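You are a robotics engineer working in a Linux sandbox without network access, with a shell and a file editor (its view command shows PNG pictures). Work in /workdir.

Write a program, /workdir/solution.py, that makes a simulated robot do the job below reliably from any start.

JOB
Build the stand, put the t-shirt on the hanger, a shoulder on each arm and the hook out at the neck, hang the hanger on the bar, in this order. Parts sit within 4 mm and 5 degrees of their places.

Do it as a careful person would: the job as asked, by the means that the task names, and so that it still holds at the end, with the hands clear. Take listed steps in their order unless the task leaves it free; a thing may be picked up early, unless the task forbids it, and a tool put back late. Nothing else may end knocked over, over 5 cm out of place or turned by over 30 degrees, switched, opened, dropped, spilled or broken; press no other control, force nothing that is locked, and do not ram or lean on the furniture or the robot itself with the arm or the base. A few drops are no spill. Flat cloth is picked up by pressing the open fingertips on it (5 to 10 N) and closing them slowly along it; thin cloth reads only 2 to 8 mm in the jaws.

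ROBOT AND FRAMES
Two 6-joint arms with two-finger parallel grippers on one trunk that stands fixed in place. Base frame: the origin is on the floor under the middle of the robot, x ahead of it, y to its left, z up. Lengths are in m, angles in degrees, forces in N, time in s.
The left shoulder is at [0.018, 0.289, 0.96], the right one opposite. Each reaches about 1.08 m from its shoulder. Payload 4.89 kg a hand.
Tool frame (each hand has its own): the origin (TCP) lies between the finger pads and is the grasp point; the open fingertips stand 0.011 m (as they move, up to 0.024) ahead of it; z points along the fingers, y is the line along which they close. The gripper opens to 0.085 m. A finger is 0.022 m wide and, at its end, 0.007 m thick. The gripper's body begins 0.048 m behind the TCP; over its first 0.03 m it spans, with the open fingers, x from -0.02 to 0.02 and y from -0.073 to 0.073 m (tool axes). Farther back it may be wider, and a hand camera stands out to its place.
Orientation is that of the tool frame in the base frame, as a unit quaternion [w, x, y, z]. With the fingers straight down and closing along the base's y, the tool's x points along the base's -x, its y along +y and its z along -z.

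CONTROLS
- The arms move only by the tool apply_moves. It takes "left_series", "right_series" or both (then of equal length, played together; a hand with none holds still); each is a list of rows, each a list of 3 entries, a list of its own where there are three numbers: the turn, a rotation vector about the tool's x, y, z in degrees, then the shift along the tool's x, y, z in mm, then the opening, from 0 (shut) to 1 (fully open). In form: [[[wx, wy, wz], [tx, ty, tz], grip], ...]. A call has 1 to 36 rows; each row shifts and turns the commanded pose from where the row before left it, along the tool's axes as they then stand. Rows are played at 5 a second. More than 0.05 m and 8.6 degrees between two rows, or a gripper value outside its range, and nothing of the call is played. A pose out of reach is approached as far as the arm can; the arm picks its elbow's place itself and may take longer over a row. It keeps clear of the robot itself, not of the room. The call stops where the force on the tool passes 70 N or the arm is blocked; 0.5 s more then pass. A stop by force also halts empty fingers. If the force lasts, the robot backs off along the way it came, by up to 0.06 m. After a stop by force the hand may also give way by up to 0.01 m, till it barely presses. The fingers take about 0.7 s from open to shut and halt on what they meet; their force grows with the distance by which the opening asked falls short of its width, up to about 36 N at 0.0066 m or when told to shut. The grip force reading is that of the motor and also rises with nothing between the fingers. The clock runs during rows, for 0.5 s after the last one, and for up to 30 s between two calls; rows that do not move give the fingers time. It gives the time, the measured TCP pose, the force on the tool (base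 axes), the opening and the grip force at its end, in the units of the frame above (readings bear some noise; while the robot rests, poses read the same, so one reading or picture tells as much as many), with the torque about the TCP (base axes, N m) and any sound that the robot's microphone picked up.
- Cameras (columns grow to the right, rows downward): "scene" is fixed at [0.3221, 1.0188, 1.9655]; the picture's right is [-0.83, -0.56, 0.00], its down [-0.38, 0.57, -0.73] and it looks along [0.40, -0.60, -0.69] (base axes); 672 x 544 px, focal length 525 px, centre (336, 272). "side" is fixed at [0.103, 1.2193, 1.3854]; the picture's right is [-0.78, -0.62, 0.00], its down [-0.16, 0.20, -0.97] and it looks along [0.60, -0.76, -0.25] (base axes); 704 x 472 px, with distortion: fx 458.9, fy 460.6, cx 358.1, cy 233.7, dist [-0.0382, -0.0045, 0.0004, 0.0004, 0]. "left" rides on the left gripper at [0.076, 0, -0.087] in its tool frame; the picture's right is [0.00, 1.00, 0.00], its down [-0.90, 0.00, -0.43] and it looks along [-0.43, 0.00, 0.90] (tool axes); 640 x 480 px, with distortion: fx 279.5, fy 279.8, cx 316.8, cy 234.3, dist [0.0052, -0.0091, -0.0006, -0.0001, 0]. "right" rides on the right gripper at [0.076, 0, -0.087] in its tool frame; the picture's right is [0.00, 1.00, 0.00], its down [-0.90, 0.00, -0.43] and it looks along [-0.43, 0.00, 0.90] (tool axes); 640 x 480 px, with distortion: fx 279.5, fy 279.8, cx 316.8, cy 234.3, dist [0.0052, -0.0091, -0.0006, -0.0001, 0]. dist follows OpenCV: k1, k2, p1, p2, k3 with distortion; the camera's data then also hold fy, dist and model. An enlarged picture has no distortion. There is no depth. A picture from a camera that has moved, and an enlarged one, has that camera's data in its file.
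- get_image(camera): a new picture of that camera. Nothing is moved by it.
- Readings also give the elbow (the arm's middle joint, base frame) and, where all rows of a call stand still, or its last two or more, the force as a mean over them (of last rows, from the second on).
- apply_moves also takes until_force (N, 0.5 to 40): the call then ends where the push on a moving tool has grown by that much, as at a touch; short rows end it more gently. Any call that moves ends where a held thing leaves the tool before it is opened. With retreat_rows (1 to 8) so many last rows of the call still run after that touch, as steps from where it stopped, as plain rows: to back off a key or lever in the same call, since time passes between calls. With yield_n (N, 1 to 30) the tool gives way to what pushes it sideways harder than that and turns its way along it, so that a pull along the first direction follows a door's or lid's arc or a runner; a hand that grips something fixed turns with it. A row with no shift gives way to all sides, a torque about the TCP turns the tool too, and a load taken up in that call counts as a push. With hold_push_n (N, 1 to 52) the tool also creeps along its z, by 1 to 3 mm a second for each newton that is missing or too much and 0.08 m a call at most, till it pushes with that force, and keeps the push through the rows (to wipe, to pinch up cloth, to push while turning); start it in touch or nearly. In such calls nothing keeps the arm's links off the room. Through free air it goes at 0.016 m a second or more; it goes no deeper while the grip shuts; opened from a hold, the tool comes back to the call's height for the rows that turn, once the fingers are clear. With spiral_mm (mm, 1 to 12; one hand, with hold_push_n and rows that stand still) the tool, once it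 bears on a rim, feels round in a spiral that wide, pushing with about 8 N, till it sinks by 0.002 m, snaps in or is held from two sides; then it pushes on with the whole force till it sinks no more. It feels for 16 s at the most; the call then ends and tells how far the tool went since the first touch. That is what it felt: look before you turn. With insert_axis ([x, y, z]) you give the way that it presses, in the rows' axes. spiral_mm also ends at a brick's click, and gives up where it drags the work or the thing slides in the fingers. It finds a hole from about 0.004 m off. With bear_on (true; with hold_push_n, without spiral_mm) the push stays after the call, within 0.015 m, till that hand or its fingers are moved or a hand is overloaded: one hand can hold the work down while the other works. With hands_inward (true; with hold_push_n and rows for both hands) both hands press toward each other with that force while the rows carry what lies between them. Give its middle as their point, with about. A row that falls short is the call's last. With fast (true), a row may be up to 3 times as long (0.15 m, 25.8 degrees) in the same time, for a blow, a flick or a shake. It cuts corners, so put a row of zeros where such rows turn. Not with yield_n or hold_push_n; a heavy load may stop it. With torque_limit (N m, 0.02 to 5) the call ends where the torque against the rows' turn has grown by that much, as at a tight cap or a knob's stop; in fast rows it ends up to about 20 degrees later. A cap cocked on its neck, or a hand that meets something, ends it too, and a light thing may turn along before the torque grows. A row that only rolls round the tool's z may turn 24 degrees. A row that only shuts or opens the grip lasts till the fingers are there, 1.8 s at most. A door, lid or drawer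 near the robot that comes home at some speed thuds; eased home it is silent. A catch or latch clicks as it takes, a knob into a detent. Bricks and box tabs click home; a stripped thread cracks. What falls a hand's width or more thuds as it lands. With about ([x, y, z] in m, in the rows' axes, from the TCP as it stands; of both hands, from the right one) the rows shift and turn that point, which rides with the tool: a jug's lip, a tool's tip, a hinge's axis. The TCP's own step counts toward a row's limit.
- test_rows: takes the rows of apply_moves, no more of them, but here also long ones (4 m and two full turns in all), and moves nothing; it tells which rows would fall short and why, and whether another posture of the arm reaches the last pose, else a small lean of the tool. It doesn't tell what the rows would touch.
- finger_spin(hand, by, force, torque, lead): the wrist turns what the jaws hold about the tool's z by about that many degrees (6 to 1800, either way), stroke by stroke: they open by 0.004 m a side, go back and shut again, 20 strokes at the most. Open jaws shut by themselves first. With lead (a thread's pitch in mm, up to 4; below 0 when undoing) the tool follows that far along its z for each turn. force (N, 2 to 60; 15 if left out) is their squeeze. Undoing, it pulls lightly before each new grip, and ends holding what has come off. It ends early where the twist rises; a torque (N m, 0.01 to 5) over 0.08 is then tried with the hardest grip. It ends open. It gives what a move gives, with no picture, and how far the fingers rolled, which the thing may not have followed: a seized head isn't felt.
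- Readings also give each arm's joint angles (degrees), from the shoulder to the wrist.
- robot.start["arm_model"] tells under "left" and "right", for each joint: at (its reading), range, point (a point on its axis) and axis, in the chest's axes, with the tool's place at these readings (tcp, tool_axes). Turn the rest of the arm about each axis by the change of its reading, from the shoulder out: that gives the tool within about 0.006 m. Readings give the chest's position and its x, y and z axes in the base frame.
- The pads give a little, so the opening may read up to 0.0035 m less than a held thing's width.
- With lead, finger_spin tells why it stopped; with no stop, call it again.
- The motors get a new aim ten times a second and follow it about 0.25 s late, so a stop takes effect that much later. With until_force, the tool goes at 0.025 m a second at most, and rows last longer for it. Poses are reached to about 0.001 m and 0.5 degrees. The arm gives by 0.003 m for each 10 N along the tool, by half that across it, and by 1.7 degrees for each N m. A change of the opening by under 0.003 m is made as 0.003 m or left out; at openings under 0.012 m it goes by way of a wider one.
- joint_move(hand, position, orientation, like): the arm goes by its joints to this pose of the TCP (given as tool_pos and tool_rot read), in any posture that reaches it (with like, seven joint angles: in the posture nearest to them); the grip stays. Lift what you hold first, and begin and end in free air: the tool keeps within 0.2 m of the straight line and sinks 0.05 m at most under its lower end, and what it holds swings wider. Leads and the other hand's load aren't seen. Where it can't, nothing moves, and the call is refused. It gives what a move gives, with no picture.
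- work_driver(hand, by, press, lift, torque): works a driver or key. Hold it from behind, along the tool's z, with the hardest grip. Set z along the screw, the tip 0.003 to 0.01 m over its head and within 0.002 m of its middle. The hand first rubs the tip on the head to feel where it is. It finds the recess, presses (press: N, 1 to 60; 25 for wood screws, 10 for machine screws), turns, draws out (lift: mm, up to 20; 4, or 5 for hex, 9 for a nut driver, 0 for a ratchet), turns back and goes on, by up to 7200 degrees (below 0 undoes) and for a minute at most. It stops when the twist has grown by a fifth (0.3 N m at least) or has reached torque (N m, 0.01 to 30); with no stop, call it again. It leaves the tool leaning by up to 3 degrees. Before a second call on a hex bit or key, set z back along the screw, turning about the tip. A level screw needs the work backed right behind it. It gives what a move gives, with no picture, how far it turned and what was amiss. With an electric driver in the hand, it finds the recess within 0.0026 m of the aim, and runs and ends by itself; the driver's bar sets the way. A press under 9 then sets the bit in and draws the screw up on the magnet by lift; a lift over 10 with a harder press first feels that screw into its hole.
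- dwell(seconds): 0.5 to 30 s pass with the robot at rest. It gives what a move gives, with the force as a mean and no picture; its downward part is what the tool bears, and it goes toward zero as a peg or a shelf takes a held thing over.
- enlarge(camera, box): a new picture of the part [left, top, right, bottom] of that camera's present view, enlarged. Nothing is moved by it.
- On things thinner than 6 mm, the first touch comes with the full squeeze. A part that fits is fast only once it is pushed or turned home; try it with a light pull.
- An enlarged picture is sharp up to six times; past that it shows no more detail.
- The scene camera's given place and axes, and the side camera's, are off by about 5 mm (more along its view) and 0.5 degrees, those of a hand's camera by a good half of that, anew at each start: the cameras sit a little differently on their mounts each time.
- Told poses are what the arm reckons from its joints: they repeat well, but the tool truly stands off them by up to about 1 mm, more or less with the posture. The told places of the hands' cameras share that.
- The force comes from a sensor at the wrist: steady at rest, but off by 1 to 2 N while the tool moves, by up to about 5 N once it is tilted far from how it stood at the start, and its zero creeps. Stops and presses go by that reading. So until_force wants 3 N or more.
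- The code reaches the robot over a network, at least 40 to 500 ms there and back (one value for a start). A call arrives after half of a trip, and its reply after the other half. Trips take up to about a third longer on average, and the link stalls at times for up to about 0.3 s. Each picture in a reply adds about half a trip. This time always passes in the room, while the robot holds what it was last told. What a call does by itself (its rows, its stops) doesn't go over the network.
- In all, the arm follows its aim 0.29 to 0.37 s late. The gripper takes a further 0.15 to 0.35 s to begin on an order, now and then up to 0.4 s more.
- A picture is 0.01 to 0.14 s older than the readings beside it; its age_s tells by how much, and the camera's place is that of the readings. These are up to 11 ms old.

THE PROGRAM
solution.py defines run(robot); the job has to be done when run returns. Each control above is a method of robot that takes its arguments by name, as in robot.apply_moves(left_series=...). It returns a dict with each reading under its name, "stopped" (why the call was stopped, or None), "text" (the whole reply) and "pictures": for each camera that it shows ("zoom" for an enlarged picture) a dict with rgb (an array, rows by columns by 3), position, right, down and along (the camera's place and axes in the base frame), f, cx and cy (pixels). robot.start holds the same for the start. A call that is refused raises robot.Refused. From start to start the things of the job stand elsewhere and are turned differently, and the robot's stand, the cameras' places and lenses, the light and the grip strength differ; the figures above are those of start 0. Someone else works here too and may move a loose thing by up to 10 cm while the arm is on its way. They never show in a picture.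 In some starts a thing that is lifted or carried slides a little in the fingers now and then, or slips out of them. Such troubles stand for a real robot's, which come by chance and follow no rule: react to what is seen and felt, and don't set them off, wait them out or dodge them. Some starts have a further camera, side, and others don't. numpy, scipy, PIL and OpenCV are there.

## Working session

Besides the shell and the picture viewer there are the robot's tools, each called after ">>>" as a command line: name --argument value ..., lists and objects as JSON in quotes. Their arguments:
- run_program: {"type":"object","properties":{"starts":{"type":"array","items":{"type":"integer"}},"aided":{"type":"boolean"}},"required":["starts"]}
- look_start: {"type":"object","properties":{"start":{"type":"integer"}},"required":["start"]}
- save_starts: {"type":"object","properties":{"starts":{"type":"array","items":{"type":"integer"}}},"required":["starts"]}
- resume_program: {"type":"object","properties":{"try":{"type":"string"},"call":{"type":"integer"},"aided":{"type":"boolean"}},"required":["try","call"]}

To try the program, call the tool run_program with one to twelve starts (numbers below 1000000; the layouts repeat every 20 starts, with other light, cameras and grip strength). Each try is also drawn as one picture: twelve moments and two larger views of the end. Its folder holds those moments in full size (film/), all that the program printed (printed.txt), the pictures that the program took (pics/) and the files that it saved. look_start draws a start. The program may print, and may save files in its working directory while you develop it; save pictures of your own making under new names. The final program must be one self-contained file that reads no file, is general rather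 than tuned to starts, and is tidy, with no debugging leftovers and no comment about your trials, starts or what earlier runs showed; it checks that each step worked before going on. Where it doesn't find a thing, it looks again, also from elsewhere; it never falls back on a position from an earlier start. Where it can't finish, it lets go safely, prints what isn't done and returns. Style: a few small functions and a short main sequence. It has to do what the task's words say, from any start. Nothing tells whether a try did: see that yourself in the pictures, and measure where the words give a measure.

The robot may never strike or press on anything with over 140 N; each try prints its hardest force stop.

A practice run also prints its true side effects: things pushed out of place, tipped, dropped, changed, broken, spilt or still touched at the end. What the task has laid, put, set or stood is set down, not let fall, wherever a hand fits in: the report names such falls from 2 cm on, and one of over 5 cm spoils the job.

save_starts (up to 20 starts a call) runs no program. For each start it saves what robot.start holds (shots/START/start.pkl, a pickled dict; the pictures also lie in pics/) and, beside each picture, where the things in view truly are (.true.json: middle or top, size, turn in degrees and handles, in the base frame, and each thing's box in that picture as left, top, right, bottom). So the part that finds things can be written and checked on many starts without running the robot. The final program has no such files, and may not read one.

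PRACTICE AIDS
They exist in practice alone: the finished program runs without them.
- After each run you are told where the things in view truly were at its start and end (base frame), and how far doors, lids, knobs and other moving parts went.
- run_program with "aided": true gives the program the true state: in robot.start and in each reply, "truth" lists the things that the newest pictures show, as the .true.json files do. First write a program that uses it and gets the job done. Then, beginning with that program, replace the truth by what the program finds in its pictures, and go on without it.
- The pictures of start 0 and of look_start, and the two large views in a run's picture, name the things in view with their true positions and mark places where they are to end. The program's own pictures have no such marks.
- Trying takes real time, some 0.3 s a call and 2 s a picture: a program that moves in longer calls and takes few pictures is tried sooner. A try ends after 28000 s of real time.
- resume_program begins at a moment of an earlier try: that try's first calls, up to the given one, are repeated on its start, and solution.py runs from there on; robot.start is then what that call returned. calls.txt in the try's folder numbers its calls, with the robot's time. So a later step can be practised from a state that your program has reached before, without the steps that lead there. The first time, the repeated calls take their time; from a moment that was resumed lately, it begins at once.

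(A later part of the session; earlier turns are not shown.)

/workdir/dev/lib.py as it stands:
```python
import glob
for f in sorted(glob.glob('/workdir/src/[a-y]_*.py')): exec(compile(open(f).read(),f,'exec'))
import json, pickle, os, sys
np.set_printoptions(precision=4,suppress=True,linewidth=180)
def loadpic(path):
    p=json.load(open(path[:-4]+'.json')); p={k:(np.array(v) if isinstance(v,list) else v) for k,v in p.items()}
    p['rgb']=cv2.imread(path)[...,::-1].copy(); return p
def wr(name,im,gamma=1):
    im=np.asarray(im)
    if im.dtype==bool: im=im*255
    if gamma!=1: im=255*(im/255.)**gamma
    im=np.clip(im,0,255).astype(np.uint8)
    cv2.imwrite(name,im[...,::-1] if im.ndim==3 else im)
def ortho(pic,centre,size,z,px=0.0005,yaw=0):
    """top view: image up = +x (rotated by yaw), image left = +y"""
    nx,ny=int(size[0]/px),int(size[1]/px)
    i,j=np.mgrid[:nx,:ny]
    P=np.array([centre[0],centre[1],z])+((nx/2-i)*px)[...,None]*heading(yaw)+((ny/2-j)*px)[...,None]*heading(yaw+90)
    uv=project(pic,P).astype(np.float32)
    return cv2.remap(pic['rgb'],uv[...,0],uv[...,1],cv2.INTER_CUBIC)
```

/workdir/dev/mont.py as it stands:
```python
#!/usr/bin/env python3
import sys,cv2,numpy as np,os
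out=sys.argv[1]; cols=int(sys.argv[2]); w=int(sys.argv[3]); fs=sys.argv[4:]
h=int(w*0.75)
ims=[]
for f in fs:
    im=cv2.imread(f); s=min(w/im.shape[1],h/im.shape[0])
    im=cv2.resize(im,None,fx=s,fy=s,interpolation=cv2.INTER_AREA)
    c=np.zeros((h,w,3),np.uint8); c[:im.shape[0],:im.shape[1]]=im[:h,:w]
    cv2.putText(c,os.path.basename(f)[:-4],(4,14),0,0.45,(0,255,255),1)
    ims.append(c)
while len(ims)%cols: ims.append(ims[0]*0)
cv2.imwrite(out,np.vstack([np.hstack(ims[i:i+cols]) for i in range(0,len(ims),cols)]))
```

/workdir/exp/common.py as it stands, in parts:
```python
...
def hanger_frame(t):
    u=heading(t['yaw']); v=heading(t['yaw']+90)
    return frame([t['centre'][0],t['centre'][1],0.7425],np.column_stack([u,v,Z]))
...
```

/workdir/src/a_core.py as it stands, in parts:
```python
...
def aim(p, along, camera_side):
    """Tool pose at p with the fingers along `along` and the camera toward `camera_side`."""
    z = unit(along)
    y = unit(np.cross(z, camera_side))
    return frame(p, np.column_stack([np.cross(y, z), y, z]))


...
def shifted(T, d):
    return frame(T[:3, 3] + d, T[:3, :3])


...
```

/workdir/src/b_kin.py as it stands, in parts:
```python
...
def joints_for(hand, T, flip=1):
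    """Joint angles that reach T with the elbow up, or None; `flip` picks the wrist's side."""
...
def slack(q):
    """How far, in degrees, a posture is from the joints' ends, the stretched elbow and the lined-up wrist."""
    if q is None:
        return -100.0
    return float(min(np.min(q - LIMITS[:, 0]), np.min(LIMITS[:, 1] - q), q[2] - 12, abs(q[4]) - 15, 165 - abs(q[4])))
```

>>> run_program --starts '[16,18,15,13,11,14,0]' --aided true

```text
start 16: the program ran to its end; ended at 53 s after 33 calls; force stops 0; side effects: cr top is still touched; picture: runs/011_start16/film.png
truly, at the start (base frame, m): rail base middle [0.915, 0.01, 0.751], turned -88.0 degrees; steel tube middle [0.781, -0.299, 0.746], turned -99.0 degrees; steel tube middle [0.768, -0.382, 0.746], turned -99.0 degrees; tube joiner middle [0.606, -0.146, 0.758], turned -57.0 degrees; side hook middle [0.582, 0.128, 0.731], turned -69.0 degrees; post head middle [0.633, 0.003, 0.756], turned -35.0 degrees; steel tube middle [0.774, -0.34, 0.746], turned -99.0 degrees; steel tube middle [0.761, -0.423, 0.746], turned -99.0 degrees; tube joiner middle [0.713, -0.148, 0.758], turned -42.0 degrees; side hook middle [0.704, 0.043, 0.731], turned 68.0 degrees; post head middle [0.673, -0.062, 0.756], turned -80.0 degrees; top bar middle [0.755, -0.465, 0.746], turned -9.0 degrees; end knob middle [0.742, 0.278, 0.732], turned 118.0 degrees; end knob middle [0.713, 0.193, 0.732], turned -64.0 degrees; t-shirt middle [0.679, 0.44, 0.755], its own corners (two of the hem, then the upper outer ends) [[0.646, 0.423, 0.734], [0.612, 0.452, 0.721], [0.657, 0.395, 0.721], [0.592, 0.507, 0.721]], the middle of its top edge [0.721, 0.455, 0.722], 15% lying open; hanger middle [0.967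, 0.482, 0.742], turned -101.0 degrees
truly, at the end (base frame, m): rail base middle [0.915, 0.01, 0.751], turned -88.0 degrees; steel tube middle [0.781, -0.299, 0.746], turned -99.0 degrees; steel tube middle [0.768, -0.382, 0.746], turned -99.0 degrees; tube joiner middle [0.606, -0.146, 0.758], turned -57.0 degrees; side hook middle [0.582, 0.128, 0.731], turned -69.0 degrees; post head middle [0.633, 0.003, 0.756], turned -35.0 degrees; steel tube middle [0.774, -0.34, 0.746], turned -99.0 degrees; steel tube middle [0.761, -0.423, 0.746], turned -99.0 degrees; tube joiner middle [0.713, -0.148, 0.758], turned -42.0 degrees; side hook middle [0.704, 0.043, 0.731], turned 68.0 degrees; post head middle [0.673, -0.062, 0.756], turned -80.0 degrees; top bar middle [0.755, -0.465, 0.746], turned -9.0 degrees; end knob middle [0.742, 0.278, 0.732], turned 118.0 degrees; end knob middle [0.713, 0.193, 0.732], turned -64.0 degrees; t-shirt middle [0.68, -0.049, 1.187], its own corners (two of the hem, then the upper outer ends) [[0.71, 0.146, 0.96], [0.641, -0.104, 0.918], [0.618, -0.296, 1.183], [0.675, 0.221, 1.288]], the middle of its top edge [0.695, -0.12, 1.324], 14% lying open; hanger middle [0.967, 0.482, 0.742], turned -101.0 degrees
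[21:11:08 t=8.3] closed gaps 0.0019 0.0853 F [0.  0.  1.5] [ 0.2 -0.4 -0.7]

start 18: the program ran to its end; ended at 47 s after 33 calls; force stops 0; side effects: cr top is still touched; picture: runs/011_start18/film.png
truly, at the start (base frame, m): rail base middle [0.916, -0.052, 0.751], turned -87.0 degrees; steel tube middle [0.789, -0.367, 0.746], turned -96.0 degrees; steel tube middle [0.78, -0.45, 0.746], turned -96.0 degrees; tube joiner middle [0.712, -0.055, 0.758], turned -129.0 degrees; side hook middle [0.759, 0.232, 0.731], turned 14.0 degrees; post head middle [0.613, 0.11, 0.756], turned -83.0 degrees; steel tube middle [0.785, -0.409, 0.746], turned -96.0 degrees; steel tube middle [0.776, -0.492, 0.746], turned -96.0 degrees; tube joiner middle [0.631, -0.099, 0.758], turned 137.0 degrees; side hook middle [0.673, 0.032, 0.731], turned 139.0 degrees; post head middle [0.584, 0.174, 0.756], turned -172.0 degrees; top bar middle [0.771, -0.534, 0.746], turned -6.0 degrees; end knob middle [0.577, 0.289, 0.732], turned -178.0 degrees; end knob middle [0.637, -0.158, 0.732], turned -29.0 degrees; t-shirt middle [0.679, 0.39, 0.755], its own corners (two of the hem, then the upper outer ends) [[0.646, 0.373, 0.734], [0.612, 0.402, 0.721], [0.657, 0.345, 0.721], [0.592, 0.457, 0.721]], the middle of its top edge [0.721, 0.405, 0.722], 15% lying open; hanger middle [0.956, 0.388, 0.742], turned -81.0 degrees
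truly, at the end (base frame, m): rail base middle [0.916, -0.052, 0.751], turned -87.0 degrees; steel tube middle [0.789, -0.367, 0.746], turned -96.0 degrees; steel tube middle [0.78, -0.45, 0.746], turned -96.0 degrees; tube joiner middle [0.712, -0.055, 0.758], turned -129.0 degrees; side hook middle [0.759, 0.232, 0.731], turned 14.0 degrees; post head middle [0.613, 0.11, 0.756], turned -83.0 degrees; steel tube middle [0.785, -0.409, 0.746], turned -96.0 degrees; steel tube middle [0.776, -0.492, 0.746], turned -96.0 degrees; tube joiner middle [0.631, -0.099, 0.758], turned 137.0 degrees; side hook middle [0.673, 0.032, 0.731], turned 139.0 degrees; post head middle [0.584, 0.174, 0.756], turned -172.0 degrees; top bar middle [0.771, -0.534, 0.746], turned -6.0 degrees; end knob middle [0.577, 0.289, 0.732], turned -178.0 degrees; end knob middle [0.637, -0.158, 0.732], turned -29.0 degrees; t-shirt middle [0.68, -0.053, 1.192], its own corners (two of the hem, then the upper outer ends) [[0.719, 0.135, 0.979], [0.675, -0.113, 0.908], [0.647, -0.278, 1.167], [0.678, 0.217, 1.294]], the middle of its top edge [0.655, -0.136, 1.333], 13% lying open; hanger middle [0.956, 0.388, 0.742], turned -81.0 degrees
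[21:11:07 t=7.6] closed gaps 0.0021 0.0852 F [0.6 0.4 1.5] [-1.9  3.4  0.7]

start 15: the program crashed; ended at 34 s after 18 calls; force stops 0; side effects: none; picture: runs/011_start15/film.png
truly, at the start (base frame, m): rail base middle [0.926, -0.033, 0.751], turned -89.0 degrees; steel tube middle [0.833, -0.377, 0.746], turned -109.0 degrees; steel tube middle [0.806, -0.457, 0.746], turned -109.0 degrees; tube joiner middle [0.626, -0.34, 0.758], turned 73.0 degrees; side hook middle [0.746, 0.07, 0.731], turned 81.0 degrees; post head middle [0.623, -0.11, 0.756], turned -22.0 degrees; steel tube middle [0.819, -0.417, 0.746], turned -109.0 degrees; steel tube middle [0.792, -0.496, 0.746], turned -109.0 degrees; tube joiner middle [0.597, 0.053, 0.758], turned -141.0 degrees; side hook middle [0.656, -0.019, 0.731], turned 55.0 degrees; post head middle [0.644, 0.219, 0.756], turned 25.0 degrees; top bar middle [0.778, -0.536, 0.746], turned -19.0 degrees; end knob middle [0.734, -0.114, 0.732], turned -14.0 degrees; end knob middle [0.585, 0.153, 0.732], turned -40.0 degrees; t-shirt middle [0.679, 0.39, 0.755], its own corners (two of the hem, then the upper outer ends) [[0.646, 0.373, 0.734], [0.612, 0.402, 0.721], [0.657, 0.345, 0.721], [0.592, 0.457, 0.721]], the middle of its top edge [0.721, 0.405, 0.722], 15% lying open; hanger middle [0.936, 0.423, 0.742], turned -82.0 degrees
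truly, at the end (base frame, m): rail base middle [0.926, -0.033, 0.751], turned -89.0 degrees; steel tube middle [0.833, -0.377, 0.746], turned -109.0 degrees; steel tube middle [0.806, -0.457, 0.746], turned -109.0 degrees; tube joiner middle [0.626, -0.34, 0.758], turned 73.0 degrees; side hook middle [0.746, 0.07, 0.731], turned 81.0 degrees; post head middle [0.623, -0.11, 0.756], turned -22.0 degrees; steel tube middle [0.819, -0.417, 0.746], turned -109.0 degrees; steel tube middle [0.792, -0.496, 0.746], turned -109.0 degrees; tube joiner middle [0.597, 0.054, 0.758], turned -141.0 degrees; side hook middle [0.656, -0.019, 0.731], turned 56.0 degrees; post head middle [0.649, 0.173, 0.732], turned 3.0 degrees; top bar middle [0.778, -0.536, 0.746], turned -19.0 degrees; end knob middle [0.734, -0.114, 0.732], turned -14.0 degrees; end knob middle [0.578, 0.141, 0.732], turned -120.0 degrees; t-shirt middle [0.615, 0.032, 0.761], its own corners (two of the hem, then the upper outer ends) [[0.669, -0.022, 0.722], [0.582, 0.108, 0.722], [0.584, 0.047, 0.748], [0.627, -0.054, 0.743]], the middle of its top edge [0.551, 0.067, 0.776], 14% lying open; hanger middle [0.936, 0.423, 0.742], turned -82.0 degrees
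[21:11:05 t=7.3] closed gaps 0.0021 0.0852 F [ 0.1 -0.1  1. ] [1.9 1.8 2.7]
Traceback (most recent call last):
  File "solution.py", line 392, in run
    mv(rig,right=tool(C2,30,20,ro),rest=2)
    ~~^^^^^^^^^^^^^^^^^^^^^^^^^^^^^^^^^^^^
  File "solution.py", line 296, in mv
    if s: raise Failed(s)
          ^^^^^^^^^^^^^^^
<run_path>.Failed: stopped in row 6 (right hand): the held thing left the tool; the commanded pose is now the measured one

start 13: the program ran to its end; ended at 43 s after 23 calls; force stops 0; side effects: cr top is still touched; picture: runs/011_start13/film.png
truly, at the start (base frame, m): rail base middle [0.927, -0.067, 0.751], turned -91.0 degrees; steel tube middle [0.936, -0.385, 0.746], turned -106.0 degrees; steel tube middle [0.913, -0.466, 0.746], turned -106.0 degrees; tube joiner middle [0.685, -0.362, 0.758], turned -106.0 degrees; side hook middle [0.693, 0.154, 0.731], turned 17.0 degrees; post head middle [0.763, 0.026, 0.756], turned 8.0 degrees; steel tube middle [0.925, -0.425, 0.746], turned -106.0 degrees; steel tube middle [0.902, -0.506, 0.746], turned -106.0 degrees; tube joiner middle [0.672, -0.178, 0.758], turned -143.0 degrees; side hook middle [0.675, -0.056, 0.731], turned -11.0 degrees; post head middle [0.659, -0.288, 0.756], turned 102.0 degrees; top bar middle [0.89, -0.546, 0.746], turned -16.0 degrees; end knob middle [0.594, -0.068, 0.732], turned 83.0 degrees; end knob middle [0.696, -0.113, 0.732], turned 77.0 degrees; t-shirt middle [0.729, 0.39, 0.755], its own corners (two of the hem, then the upper outer ends) [[0.696, 0.373, 0.734], [0.662, 0.402, 0.721], [0.707, 0.345, 0.721], [0.642, 0.457, 0.721]], the middle of its top edge [0.771, 0.405, 0.722], 15% lying open; hanger middle [0.999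, 0.378, 0.742], turned -78.0 degrees
truly, at the end (base frame, m): rail base middle [0.927, -0.067, 0.751], turned -91.0 degrees; steel tube middle [0.936, -0.385, 0.746], turned -106.0 degrees; steel tube middle [0.913, -0.466, 0.746], turned -106.0 degrees; tube joiner middle [0.685, -0.362, 0.758], turned -106.0 degrees; side hook middle [0.693, 0.153, 0.731], turned 21.0 degrees; post head middle [0.763, 0.026, 0.756], turned 8.0 degrees; steel tube middle [0.925, -0.425, 0.746], turned -106.0 degrees; steel tube middle [0.902, -0.506, 0.746], turned -106.0 degrees; tube joiner middle [0.672, -0.178, 0.758], turned -143.0 degrees; side hook middle [0.675, -0.056, 0.731], turned -11.0 degrees; post head middle [0.659, -0.288, 0.756], turned 102.0 degrees; top bar middle [0.89, -0.546, 0.746], turned -16.0 degrees; end knob middle [0.594, -0.068, 0.732], turned 83.0 degrees; end knob middle [0.696, -0.113, 0.732], turned 77.0 degrees; t-shirt middle [0.616, 0.059, 1.03], its own corners (two of the hem, then the upper outer ends) [[0.605, 0.1, 0.776], [0.642, 0.024, 0.76], [0.6, 0.147, 1.032], [0.581, 0.103, 1.056]], the middle of its top edge [0.627, 0.059, 1.329], 8% lying open; hanger middle [0.999, 0.378, 0.742], turned -78.0 degrees
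[21:11:14 t=8.9] closed gaps 0.002 0.0853 F [-0.4 -0.5  0.5] [-1.8  0.2 -0.1]

start 11: the program ran to its end; ended at 50 s after 23 calls; force stops 0; side effects: none; picture: runs/011_start11/film.png
truly, at the start (base frame, m): rail base middle [0.901, -0.022, 0.751], turned -84.0 degrees; steel tube middle [0.722, -0.319, 0.746], turned -95.0 degrees; steel tube middle [0.714, -0.403, 0.746], turned -95.0 degrees; tube joiner middle [0.579, -0.046, 0.758], turned 108.0 degrees; side hook middle [0.661, 0.289, 0.731], turned -171.0 degrees; post head middle [0.693, 0.211, 0.756], turned 38.0 degrees; steel tube middle [0.718, -0.361, 0.746], turned -95.0 degrees; steel tube middle [0.71, -0.445, 0.746], turned -95.0 degrees; tube joiner middle [0.602, -0.229, 0.758], turned 92.0 degrees; side hook middle [0.688, 0.061, 0.731], turned 152.0 degrees; post head middle [0.602, 0.065, 0.756], turned 39.0 degrees; top bar middle [0.706, -0.486, 0.746], turned -5.0 degrees; end knob middle [0.708, -0.043, 0.732], turned -41.0 degrees; end knob middle [0.599, -0.147, 0.732], turned -152.0 degrees; t-shirt middle [0.679, 0.44, 0.755], its own corners (two of the hem, then the upper outer ends) [[0.646, 0.423, 0.734], [0.612, 0.452, 0.721], [0.657, 0.395, 0.721], [0.592, 0.507, 0.721]], the middle of its top edge [0.721, 0.455, 0.722], 15% lying open; hanger middle [0.92, 0.479, 0.742], turned -98.0 degrees
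truly, at the end (base frame, m): rail base middle [0.901, -0.022, 0.751], turned -84.0 degrees; steel tube middle [0.722, -0.319, 0.746], turned -95.0 degrees; steel tube middle [0.714, -0.403, 0.746], turned -95.0 degrees; tube joiner middle [0.579, -0.046, 0.758], turned 108.0 degrees; side hook middle [0.662, 0.29, 0.731], turned -171.0 degrees; post head middle [0.693, 0.211, 0.756], turned 37.0 degrees; steel tube middle [0.718, -0.361, 0.746], turned -95.0 degrees; steel tube middle [0.71, -0.445, 0.746], turned -95.0 degrees; tube joiner middle [0.602, -0.229, 0.758], turned 92.0 degrees; side hook middle [0.688, 0.061, 0.731], turned 152.0 degrees; post head middle [0.602, 0.065, 0.756], turned 39.0 degrees; top bar middle [0.706, -0.486, 0.746], turned -5.0 degrees; end knob middle [0.708, -0.043, 0.732], turned -41.0 degrees; end knob middle [0.599, -0.147, 0.732], turned -152.0 degrees; t-shirt middle [0.619, 0.25, 0.752], its own corners (two of the hem, then the upper outer ends) [[0.671, 0.203, 0.722], [0.66, 0.289, 0.73], [0.602, 0.212, 0.721], [0.645, 0.267, 0.799]], the middle of its top edge [0.668, 0.161, 0.751], 16% lying open; hanger middle [0.92, 0.479, 0.742], turned -98.0 degrees
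[21:11:30 t=8.5] closed gaps 0.0021 0.0851 F [0.1 0.6 2.6] [-3.4 -0.2 -0.4]

start 14: the program ran to its end; ended at 34 s after 19 calls; force stops 0; side effects: cr top is still touched; picture: runs/011_start14/film.png
truly, at the start (base frame, m): rail base middle [0.897, 0.083, 0.751], turned -93.0 degrees; steel tube middle [0.862, -0.228, 0.746], turned -97.0 degrees; steel tube middle [0.852, -0.311, 0.746], turned -97.0 degrees; tube joiner middle [0.713, -0.129, 0.758], turned -115.0 degrees; side hook middle [0.645, 0.336, 0.731], turned 156.0 degrees; post head middle [0.65, -0.045, 0.756], turned 82.0 degrees; steel tube middle [0.857, -0.27, 0.746], turned -97.0 degrees; steel tube middle [0.847, -0.353, 0.746], turned -97.0 degrees; tube joiner middle [0.672, 0.272, 0.758], turned 73.0 degrees; side hook middle [0.648, 0.171, 0.731], turned -119.0 degrees; post head middle [0.631, 0.1, 0.756], turned -7.0 degrees; top bar middle [0.842, -0.395, 0.746], turned -7.0 degrees; end knob middle [0.673, 0.008, 0.732], turned 117.0 degrees; end knob middle [0.57, 0.166, 0.732], turned -84.0 degrees; t-shirt middle [0.679, 0.54, 0.755], its own corners (two of the hem, then the upper outer ends) [[0.646, 0.523, 0.734], [0.612, 0.552, 0.721], [0.657, 0.495, 0.721], [0.592, 0.607, 0.721]], the middle of its top edge [0.721, 0.555, 0.722], 15% lying open; hanger middle [0.969, 0.581, 0.742], turned -83.0 degrees
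truly, at the end (base frame, m): rail base middle [0.897, 0.083, 0.751], turned -93.0 degrees; steel tube middle [0.862, -0.228, 0.746], turned -97.0 degrees; steel tube middle [0.852, -0.311, 0.746], turned -97.0 degrees; tube joiner middle [0.713, -0.129, 0.758], turned -115.0 degrees; side hook middle [0.645, 0.338, 0.731], turned 158.0 degrees; post head middle [0.65, -0.045, 0.756], turned 82.0 degrees; steel tube middle [0.857, -0.27, 0.746], turned -97.0 degrees; steel tube middle [0.847, -0.353, 0.746], turned -97.0 degrees; tube joiner middle [0.641, 0.236, 0.732], turned 141.0 degrees; side hook middle [0.648, 0.171, 0.731], turned -119.0 degrees; post head middle [0.631, 0.1, 0.756], turned -7.0 degrees; top bar middle [0.842, -0.395, 0.746], turned -7.0 degrees; end knob middle [0.673, 0.008, 0.732], turned 117.0 degrees; end knob middle [0.561, 0.164, 0.732], turned -164.0 degrees; t-shirt middle [0.589, 0.088, 1.077], its own corners (two of the hem, then the upper outer ends) [[0.569, 0.076, 0.829], [0.558, 0.071, 0.812], [0.632, 0.039, 1.058], [0.647, 0.133, 1.107]], the middle of its top edge [0.586, 0.071, 1.357], 9% lying open; hanger middle [0.969, 0.581, 0.742], turned -83.0 degrees
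[21:11:24 t=7.7] closed gaps 0.002 0.0851 F [0.5 0.3 1.1] [-1.1  2.6 -4.5]

start 0: the program ran to its end; ended at 43 s after 23 calls; force stops 0; side effects: cr top is still touched; picture: runs/011_start0/film.png
truly, at the start (base frame, m): rail base middle [0.857, 0.092, 0.751], turned -95.0 degrees; steel tube middle [0.738, -0.258, 0.746], turned -75.0 degrees; steel tube middle [0.761, -0.339, 0.746], turned -75.0 degrees; tube joiner middle [0.641, -0.144, 0.758], turned 121.0 degrees; side hook middle [0.751, 0.409, 0.731], turned 107.0 degrees; post head middle [0.58, 0.334, 0.756], turned -23.0 degrees; steel tube middle [0.75, -0.299, 0.746], turned -75.0 degrees; steel tube middle [0.772, -0.38, 0.746], turned -75.0 degrees; tube joiner middle [0.595, -0.09, 0.758], turned 6.0 degrees; side hook middle [0.598, 0.137, 0.731], turned -121.0 degrees; post head middle [0.575, 0.261, 0.756], turned 61.0 degrees; top bar middle [0.783, -0.42, 0.746], turned 15.0 degrees; end knob middle [0.626, 0.056, 0.732], turned 62.0 degrees; end knob middle [0.639, 0.269, 0.732], turned 76.0 degrees; t-shirt middle [0.629, 0.54, 0.755], its own corners (two of the hem, then the upper outer ends) [[0.596, 0.523, 0.734], [0.562, 0.552, 0.721], [0.607, 0.495, 0.721], [0.542, 0.607, 0.721]], the middle of its top edge [0.671, 0.555, 0.722], 15% lying open; hanger middle [0.955, 0.56, 0.742], turned -83.0 degrees
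truly, at the end (base frame, m): rail base middle [0.857, 0.092, 0.751], turned -95.0 degrees; steel tube middle [0.738, -0.258, 0.746], turned -75.0 degrees; steel tube middle [0.761, -0.339, 0.746], turned -75.0 degrees; tube joiner middle [0.641, -0.144, 0.758], turned 121.0 degrees; side hook middle [0.751, 0.409, 0.731], turned 107.0 degrees; post head middle [0.579, 0.334, 0.756], turned -23.0 degrees; steel tube middle [0.75, -0.299, 0.746], turned -75.0 degrees; steel tube middle [0.772, -0.38, 0.746], turned -75.0 degrees; tube joiner middle [0.595, -0.09, 0.758], turned 6.0 degrees; side hook middle [0.598, 0.137, 0.731], turned -121.0 degrees; post head middle [0.575, 0.261, 0.756], turned 62.0 degrees; top bar middle [0.783, -0.42, 0.746], turned 15.0 degrees; end knob middle [0.626, 0.056, 0.732], turned 62.0 degrees; end knob middle [0.623, 0.275, 0.732], turned 157.0 degrees; t-shirt middle [0.633, 0.042, 1.139], its own corners (two of the hem, then the upper outer ends) [[0.598, 0.099, 0.901], [0.65, 0.038, 0.868], [0.628, -0.013, 1.062], [0.575, 0.067, 1.133]], the middle of its top edge [0.668, 0.032, 1.336], 9% lying open; hanger middle [0.955, 0.56, 0.742], turned -83.0 degrees
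[21:11:24 t=7.4] closed gaps 0.0021 0.0851 F [-0.4 -0.5  2.8] [ 0.4 -1.1  1.3]
```

```bash
cd /workdir/runs; for s in 16 18; do cut -d' ' -f1-16 011_start$s/log.txt | sed 's/neck.*//' ; done; cat > ../dev/g.sh <<'E'
#!/bin/bash
# montage with gamma: g.sh cols width files -> /tmp/m1.png
python3 /workdir/dev/mont.py /tmp/m1.png "$@"
python3 -c "
import cv2,numpy as np
im=cv2.imread('/tmp/m1.png'); cv2.imwrite('/tmp/m1.png',(255*(im/255.)**0.6).astype(np.uint8))"
E
chmod +x ../dev/g.sh; ls 011_start16 011_start18; ../dev/g.sh 3 560 011_start16/{s0,s5,s8,t0,t4,t8}.png 011_start18/{s2,s6,s9}.png
```

```text
t=15.8 a gaps 0.0024 0.0853 F [ 0.   0.1 -0.6] [ 0.6  0.4
t=25.2 grasp gaps 0.0024 0.0027 F [-0.1 -0.3 -1. ] [ 0.6 -0.2 -0.8] 
t=32.5 d 0.380 gaps 0.0024 0.0027 F [-0.5 -1.8 -0.2] [ 0.4  1.7 -1.4] 
t=35.6 d 0.405 gaps 0.0024 0.0032 F [-0.7 -2.6 -0.2] [-0.1  1.4 -2. ] 
t=38.1 d 0.430 gaps 0.0019 0.0027 F [-0.4 -4.6 -0.5] [ 0.2  3.9 -1. ]
t=41.3 d 0.455 gaps 0.0019 0.0032 F [-1.  -8.9  0.1] [ 0.  
t=43.9 d 0.480 gaps 0.0019 0.0032 F [ -1.1 -15.4   0.8] [ 1.3 14.3
t=46.9 d 0.505 gaps 0.0024 0.0032 F [ -0.7 -20.2   0.5] [ 1.3 19.6
t=49.5 d 0.530 gaps 0.0024 0.0032 F [ -1.2 -29.5   0.8] [ 0.9 29.
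t=52.5 d 0.555 gaps 0.0024 0.0032 F [ -1.2 -40.6   1.2] [ 0. 
t=15.1 a gaps 0.0021 0.0852 F [ 0.4  0.4 -0.8] [-1.3  3.4  0.9]
t=23.2 grasp gaps 0.0021 0.0024 F [ 0.4  0.1 -1.3] [-2.   3.1 
t=29.8 d 0.380 gaps 0.0021 0.0024 F [ 0.3 -1.3 -1.7] [-1.2  2.9 -1. ]
t=32.2 d 0.405 gaps 0.0021 0.0024 F [ 0.3 -2.  -1.7] [-1.   3.1
t=34.4 d 0.430 gaps 0.0021 0.0024 F [ 0.3 -4.2 -1.4] [-1.   5.7 -0.9]
t=36.9 d 0.455 gaps 0.0021 0.0024 F [ 0.2 -7.9 -1. ] [-0.8  9.5 -1.5]
t=39.1 d 0.480 gaps 0.0021 0.0024 F [ 0.  -9.3 -1.6] [-0.7 11.  -0.9]
t=41.7 d 0.505 gaps 0.0021 0.0027 F [ -0.4 -16.1  -1.4] [-0.4 18.  -1.6]
t=44.0 d 0.530 gaps 0.0024 0.0027 F [ -0.5 -23.7  -1. ] [-0.7 25.6 -1.4]
t=46.5 d 0.555 gaps 0.0027 0.0033 F [ -0.1 -33.   -0.5] [-0.5 35.2 -1.8]
011_start16:
a.png
b.png
c.png
calls.txt
d.png
ds.png
film
film.png
log.txt
pics
printed.txt
s0.png
s1.png
s2.png
s3.png
s4.png
s5.png
s6.png
s7.png
solution.py
t0.png
t2.png
t4.png
t6.png

011_start18:
a.png
b.png
c.png
calls.txt
d.png
ds.png
film
film.png
log.txt
pics
printed.txt
s0.png
s1.png
s2.png
s3.png
s4.png
s5.png
s6.png
s7.png
solution.py
t0.png
t2.png
t4.png
t6.png[ WARN:0@0.075] global loadsave.cpp:275 findDecoder imread_('011_start16/s8.png'): can't open/read file: check file path/integrity
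Traceback (most recent call last):
  File "/workdir/dev/mont.py", line 7, in <module>
    im=cv2.imread(f); s=min(w/im.shape[1],h/im.shape[0])
                              ^^^^^^^^
AttributeError: 'NoneType' object has no attribute 'shape'
```

View /tmp/m1.png

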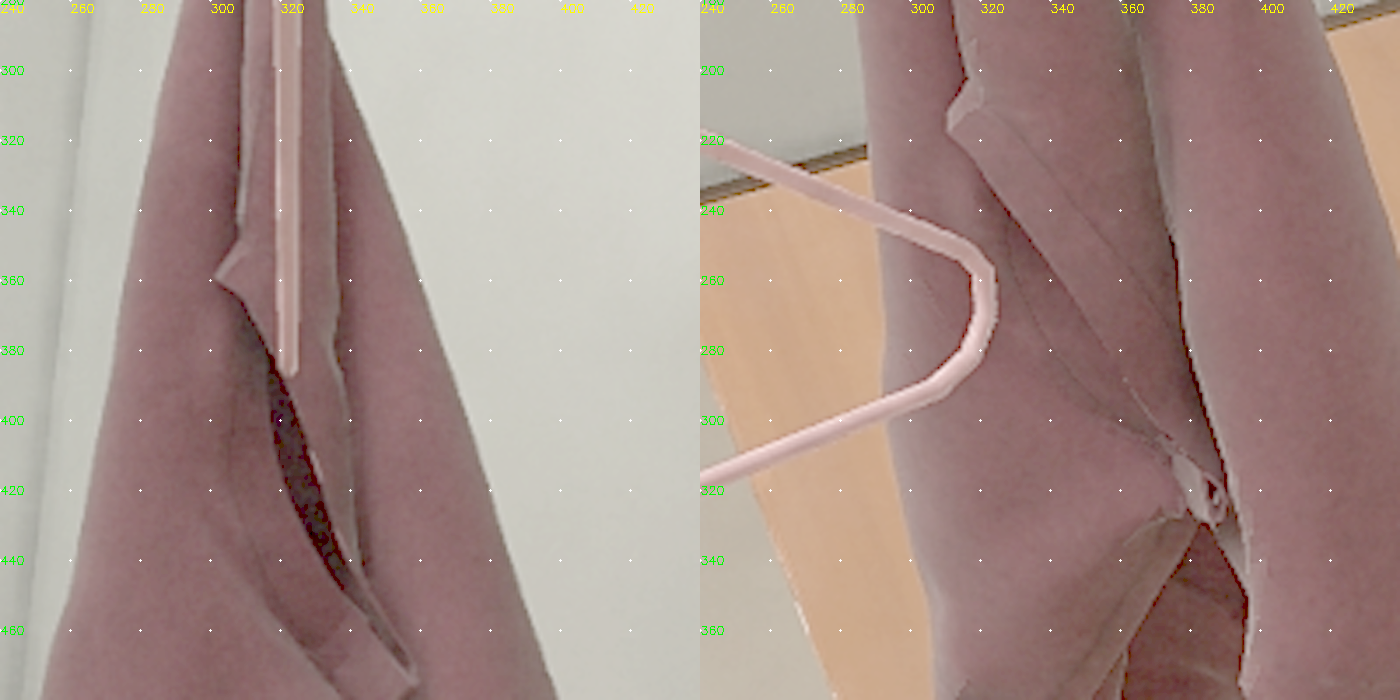

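```bash
cd /workdir/runs; ../dev/g.sh 3 560 011_start16/{s0,s4,s7,t0,t4,t6}.png 011_start18/{s0,s4,s7}.png
```

```text
(no output)
```

View /tmp/m1.png

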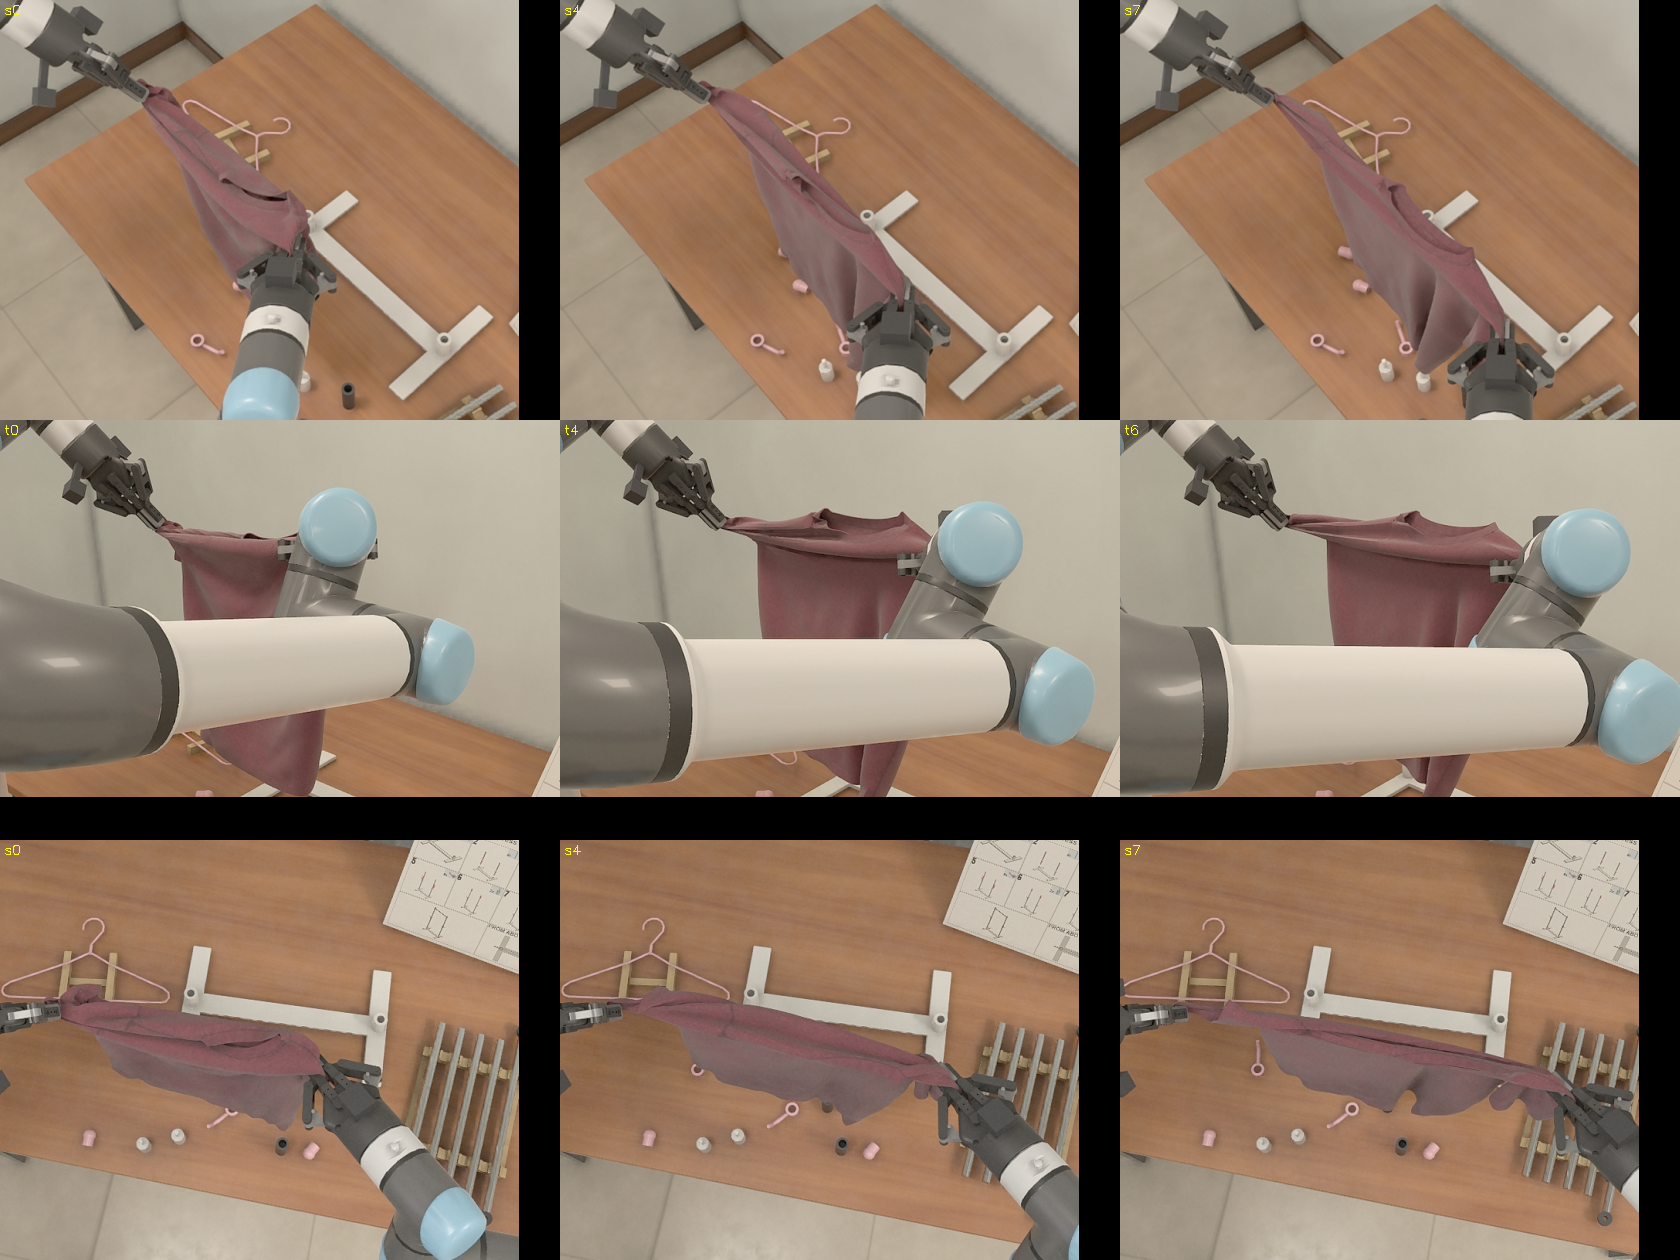

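```bash
cd /workdir/runs; grep -h grasp 011_start{15,13,11,14,0}/log.txt | cut -c1-60; ../dev/g.sh 6 320 011_start13/{c,d,v0,v1,v2,v3}.png 011_start0/{c,d,v0,v1,v2,v3}.png 011_start14/{b,c,d,v0,v1,v2}.png 011_start11/{b,c,d}.png 011_start15/{c,d,v0}.png
```

```text
t=19.7 grasp gaps 0.0021 0.0015 F [-0.2 -0.3 -1.3] [1.5 0.7 
t=20.6 grasp gaps 0.002 0.0016 F [-0.3 -1.4 -0.4] [-1.9  0. 
t=24.6 grasp gaps 0.0021 0.0 F [ 0.9  0.4 -0.6] [-3.9 -1.  -
t=21.6 grasp gaps 0.002 0.0851 F [-0.2  1.9 -0.6] [-0.9  2.3
t=20.9 grasp gaps 0.0021 0.0049 F [-0.8  0.  -0.4] [ 0.7 -1.
```

View /tmp/m1.png

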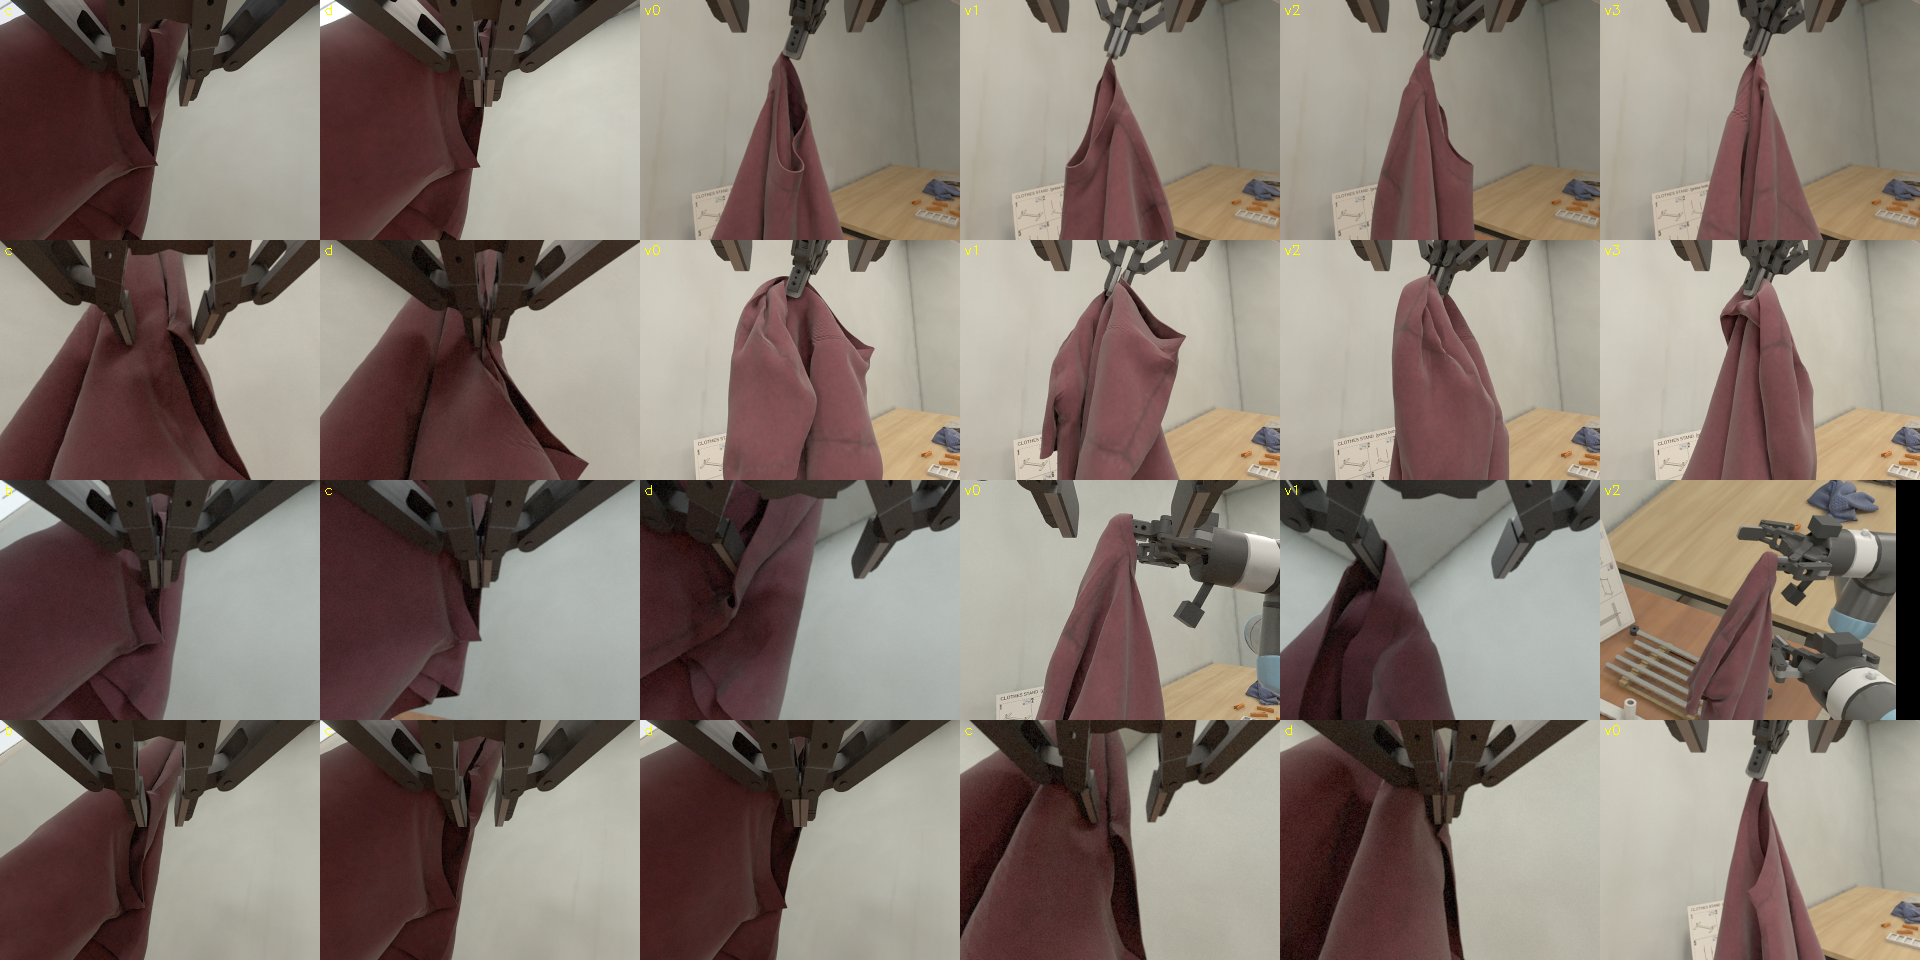

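```bash
cd /workdir
cat > /tmp/t.py <<'E'
exec(open('dev/lib.py').read()); exec(open('exp/common.py').read())
import glob
for n in range(20):
    th=[t for f in glob.glob(f'shots/{n}/pics/*scene.true.json') for t in json.load(open(f))['things'] if t['name']=='hanger']
    H=hanger_frame(th[0])
    for lean in range(0,70,2):
        z=np.array([0,np.sin(np.radians(lean)),-np.cos(np.radians(lean))])
        G=aim(np.array([0,0.024,0]),z,-Y)
        s=[slack(joints_for('left',shifted(H@G,dz*Z))) for dz in (0,0.05)]
        if min(s)>3: break
    print(n,(H@G)[:3,3],th[0]['yaw'],lean,joints_for('left',H@G).round())
E
python3 /tmp/t.py
```

```text
0 [0.9788 0.5629 0.7425] -83.0 4 [-17.  79.  21. 104.  89. -10.]
1 [1.0078 0.3041 0.7425] -97.0 10 [ -1.  80.  20. 110.  89.  -8.]
2 [1.07   0.4018 0.7425] -88.0 26 [ -7.  84.  19. 129.  88.  -5.]
3 [1.01   0.514  0.7425] -107.0 10 [-15.  81.  18. 107.  85. -32.]
4 [1.0403 0.523  0.7425] -68.0 18 [-13.  84.  16. 117.  93.   8.]
5 [0.9828 0.4403 0.7425] -82.0 2 [-10.  79.  20. 101.  90.  -2.]
6 [1.031  0.406  0.7425] -90.0 14 [ -8.  81.  19. 114.  88.  -7.]
7 [1.015  0.3788 0.7425] -88.0 10 [ -6.  81.  19. 110.  89.  -4.]
8 [0.998  0.4377 0.7425] -93.0 6 [-10.  79.  21. 106.  89. -13.]
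9 [1.0172 0.3808 0.7425] -105.0 12 [ -7.  79.  23. 113.  86. -21.]
10 [1.0209 0.4105 0.7425] -96.0 12 [ -8.  80.  21. 113.  87. -14.]
11 [0.9438 0.4757 0.7425] -98.0 0 [-12.  71.  37. 107.  90. -20.]
12 [1.036  0.4498 0.7425] -88.0 16 [-10.  81.  21. 117.  88.  -8.]
13 [1.0225 0.383  0.7425] -78.0 12 [ -5.  81.  18. 111.  91.   6.]
14 [0.9928 0.5839 0.7425] -83.0 8 [-19.  80.  20. 108.  88. -11.]
15 [0.9598 0.4263 0.7425] -82.0 0 [ -9.  74.  29. 104.  90.  -1.]
16 [0.9906 0.4774 0.7425] -101.0 4 [-12.  80.  18. 102.  88. -23.]
17 [0.9792 0.4852 0.7425] -75.0 2 [-12.  79.  21. 101.  90.   3.]
18 [0.9797 0.3918 0.7425] -81.0 2 [ -7.  78.  22. 102.  90.   2.]
19 [1.0089 0.3907 0.7425] -86.0 8 [ -6.  81.  18. 107.  90.  -2.]
```

```bash
cd /workdir/runs; python3 - <<'E'
import cv2,numpy as np
r=[]
for s in (16,18,15,13,11,14,0):
    im=cv2.imread(f'011_start{s}/a.png')[150:450,240:400]
    r.append(cv2.resize(im,None,fx=1.5,fy=1.5,interpolation=cv2.INTER_CUBIC))
top=np.hstack(r)
b=[cv2.resize(cv2.imread(f),(560,453)) for f in ('011_start13/ds.png','010_start13/as.png','010_start18/as.png')]
im=np.vstack([top,np.hstack(b)]); cv2.imwrite('/tmp/m1.png',(255*(im/255.)**0.55).astype(np.uint8))
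E
for s in 16 18 15 13 11 14 0; do head -1 011_start$s/log.txt | sed 's/.*neck//' ; done
```

```text
 [0.627, 0.177, 1.087] own [[0.63, 0.239, 0.993], [0.653, 0.274, 0.813], [0.552, 0.23, 0.842], [0.632, 0.241, 1.359]]
 [0.649, 0.18, 1.079] own [[0.632, 0.238, 0.989], [0.648, 0.291, 0.809], [0.559, 0.237, 0.837], [0.626, 0.25, 1.362]]
 [0.645, 0.189, 1.082] own [[0.625, 0.251, 0.991], [0.646, 0.299, 0.813], [0.554, 0.239, 0.839], [0.635, 0.255, 1.366]]
 [0.634, 0.183, 1.081] own [[0.625, 0.246, 0.99], [0.651, 0.293, 0.812], [0.552, 0.25, 0.839], [0.635, 0.248, 1.357]]
 [0.642, 0.184, 1.08] own [[0.624, 0.238, 0.989], [0.646, 0.276, 0.808], [0.552, 0.22, 0.837], [0.626, 0.254, 1.354]]
 [0.639, 0.194, 1.078] own [[0.623, 0.258, 0.992], [0.655, 0.297, 0.813], [0.55, 0.237, 0.839], [0.624, 0.254, 1.362]]
 [0.643, 0.192, 1.082] own [[0.63, 0.262, 0.99], [0.653, 0.31, 0.812], [0.568, 0.238, 0.838], [0.631, 0.241, 1.361]]
```

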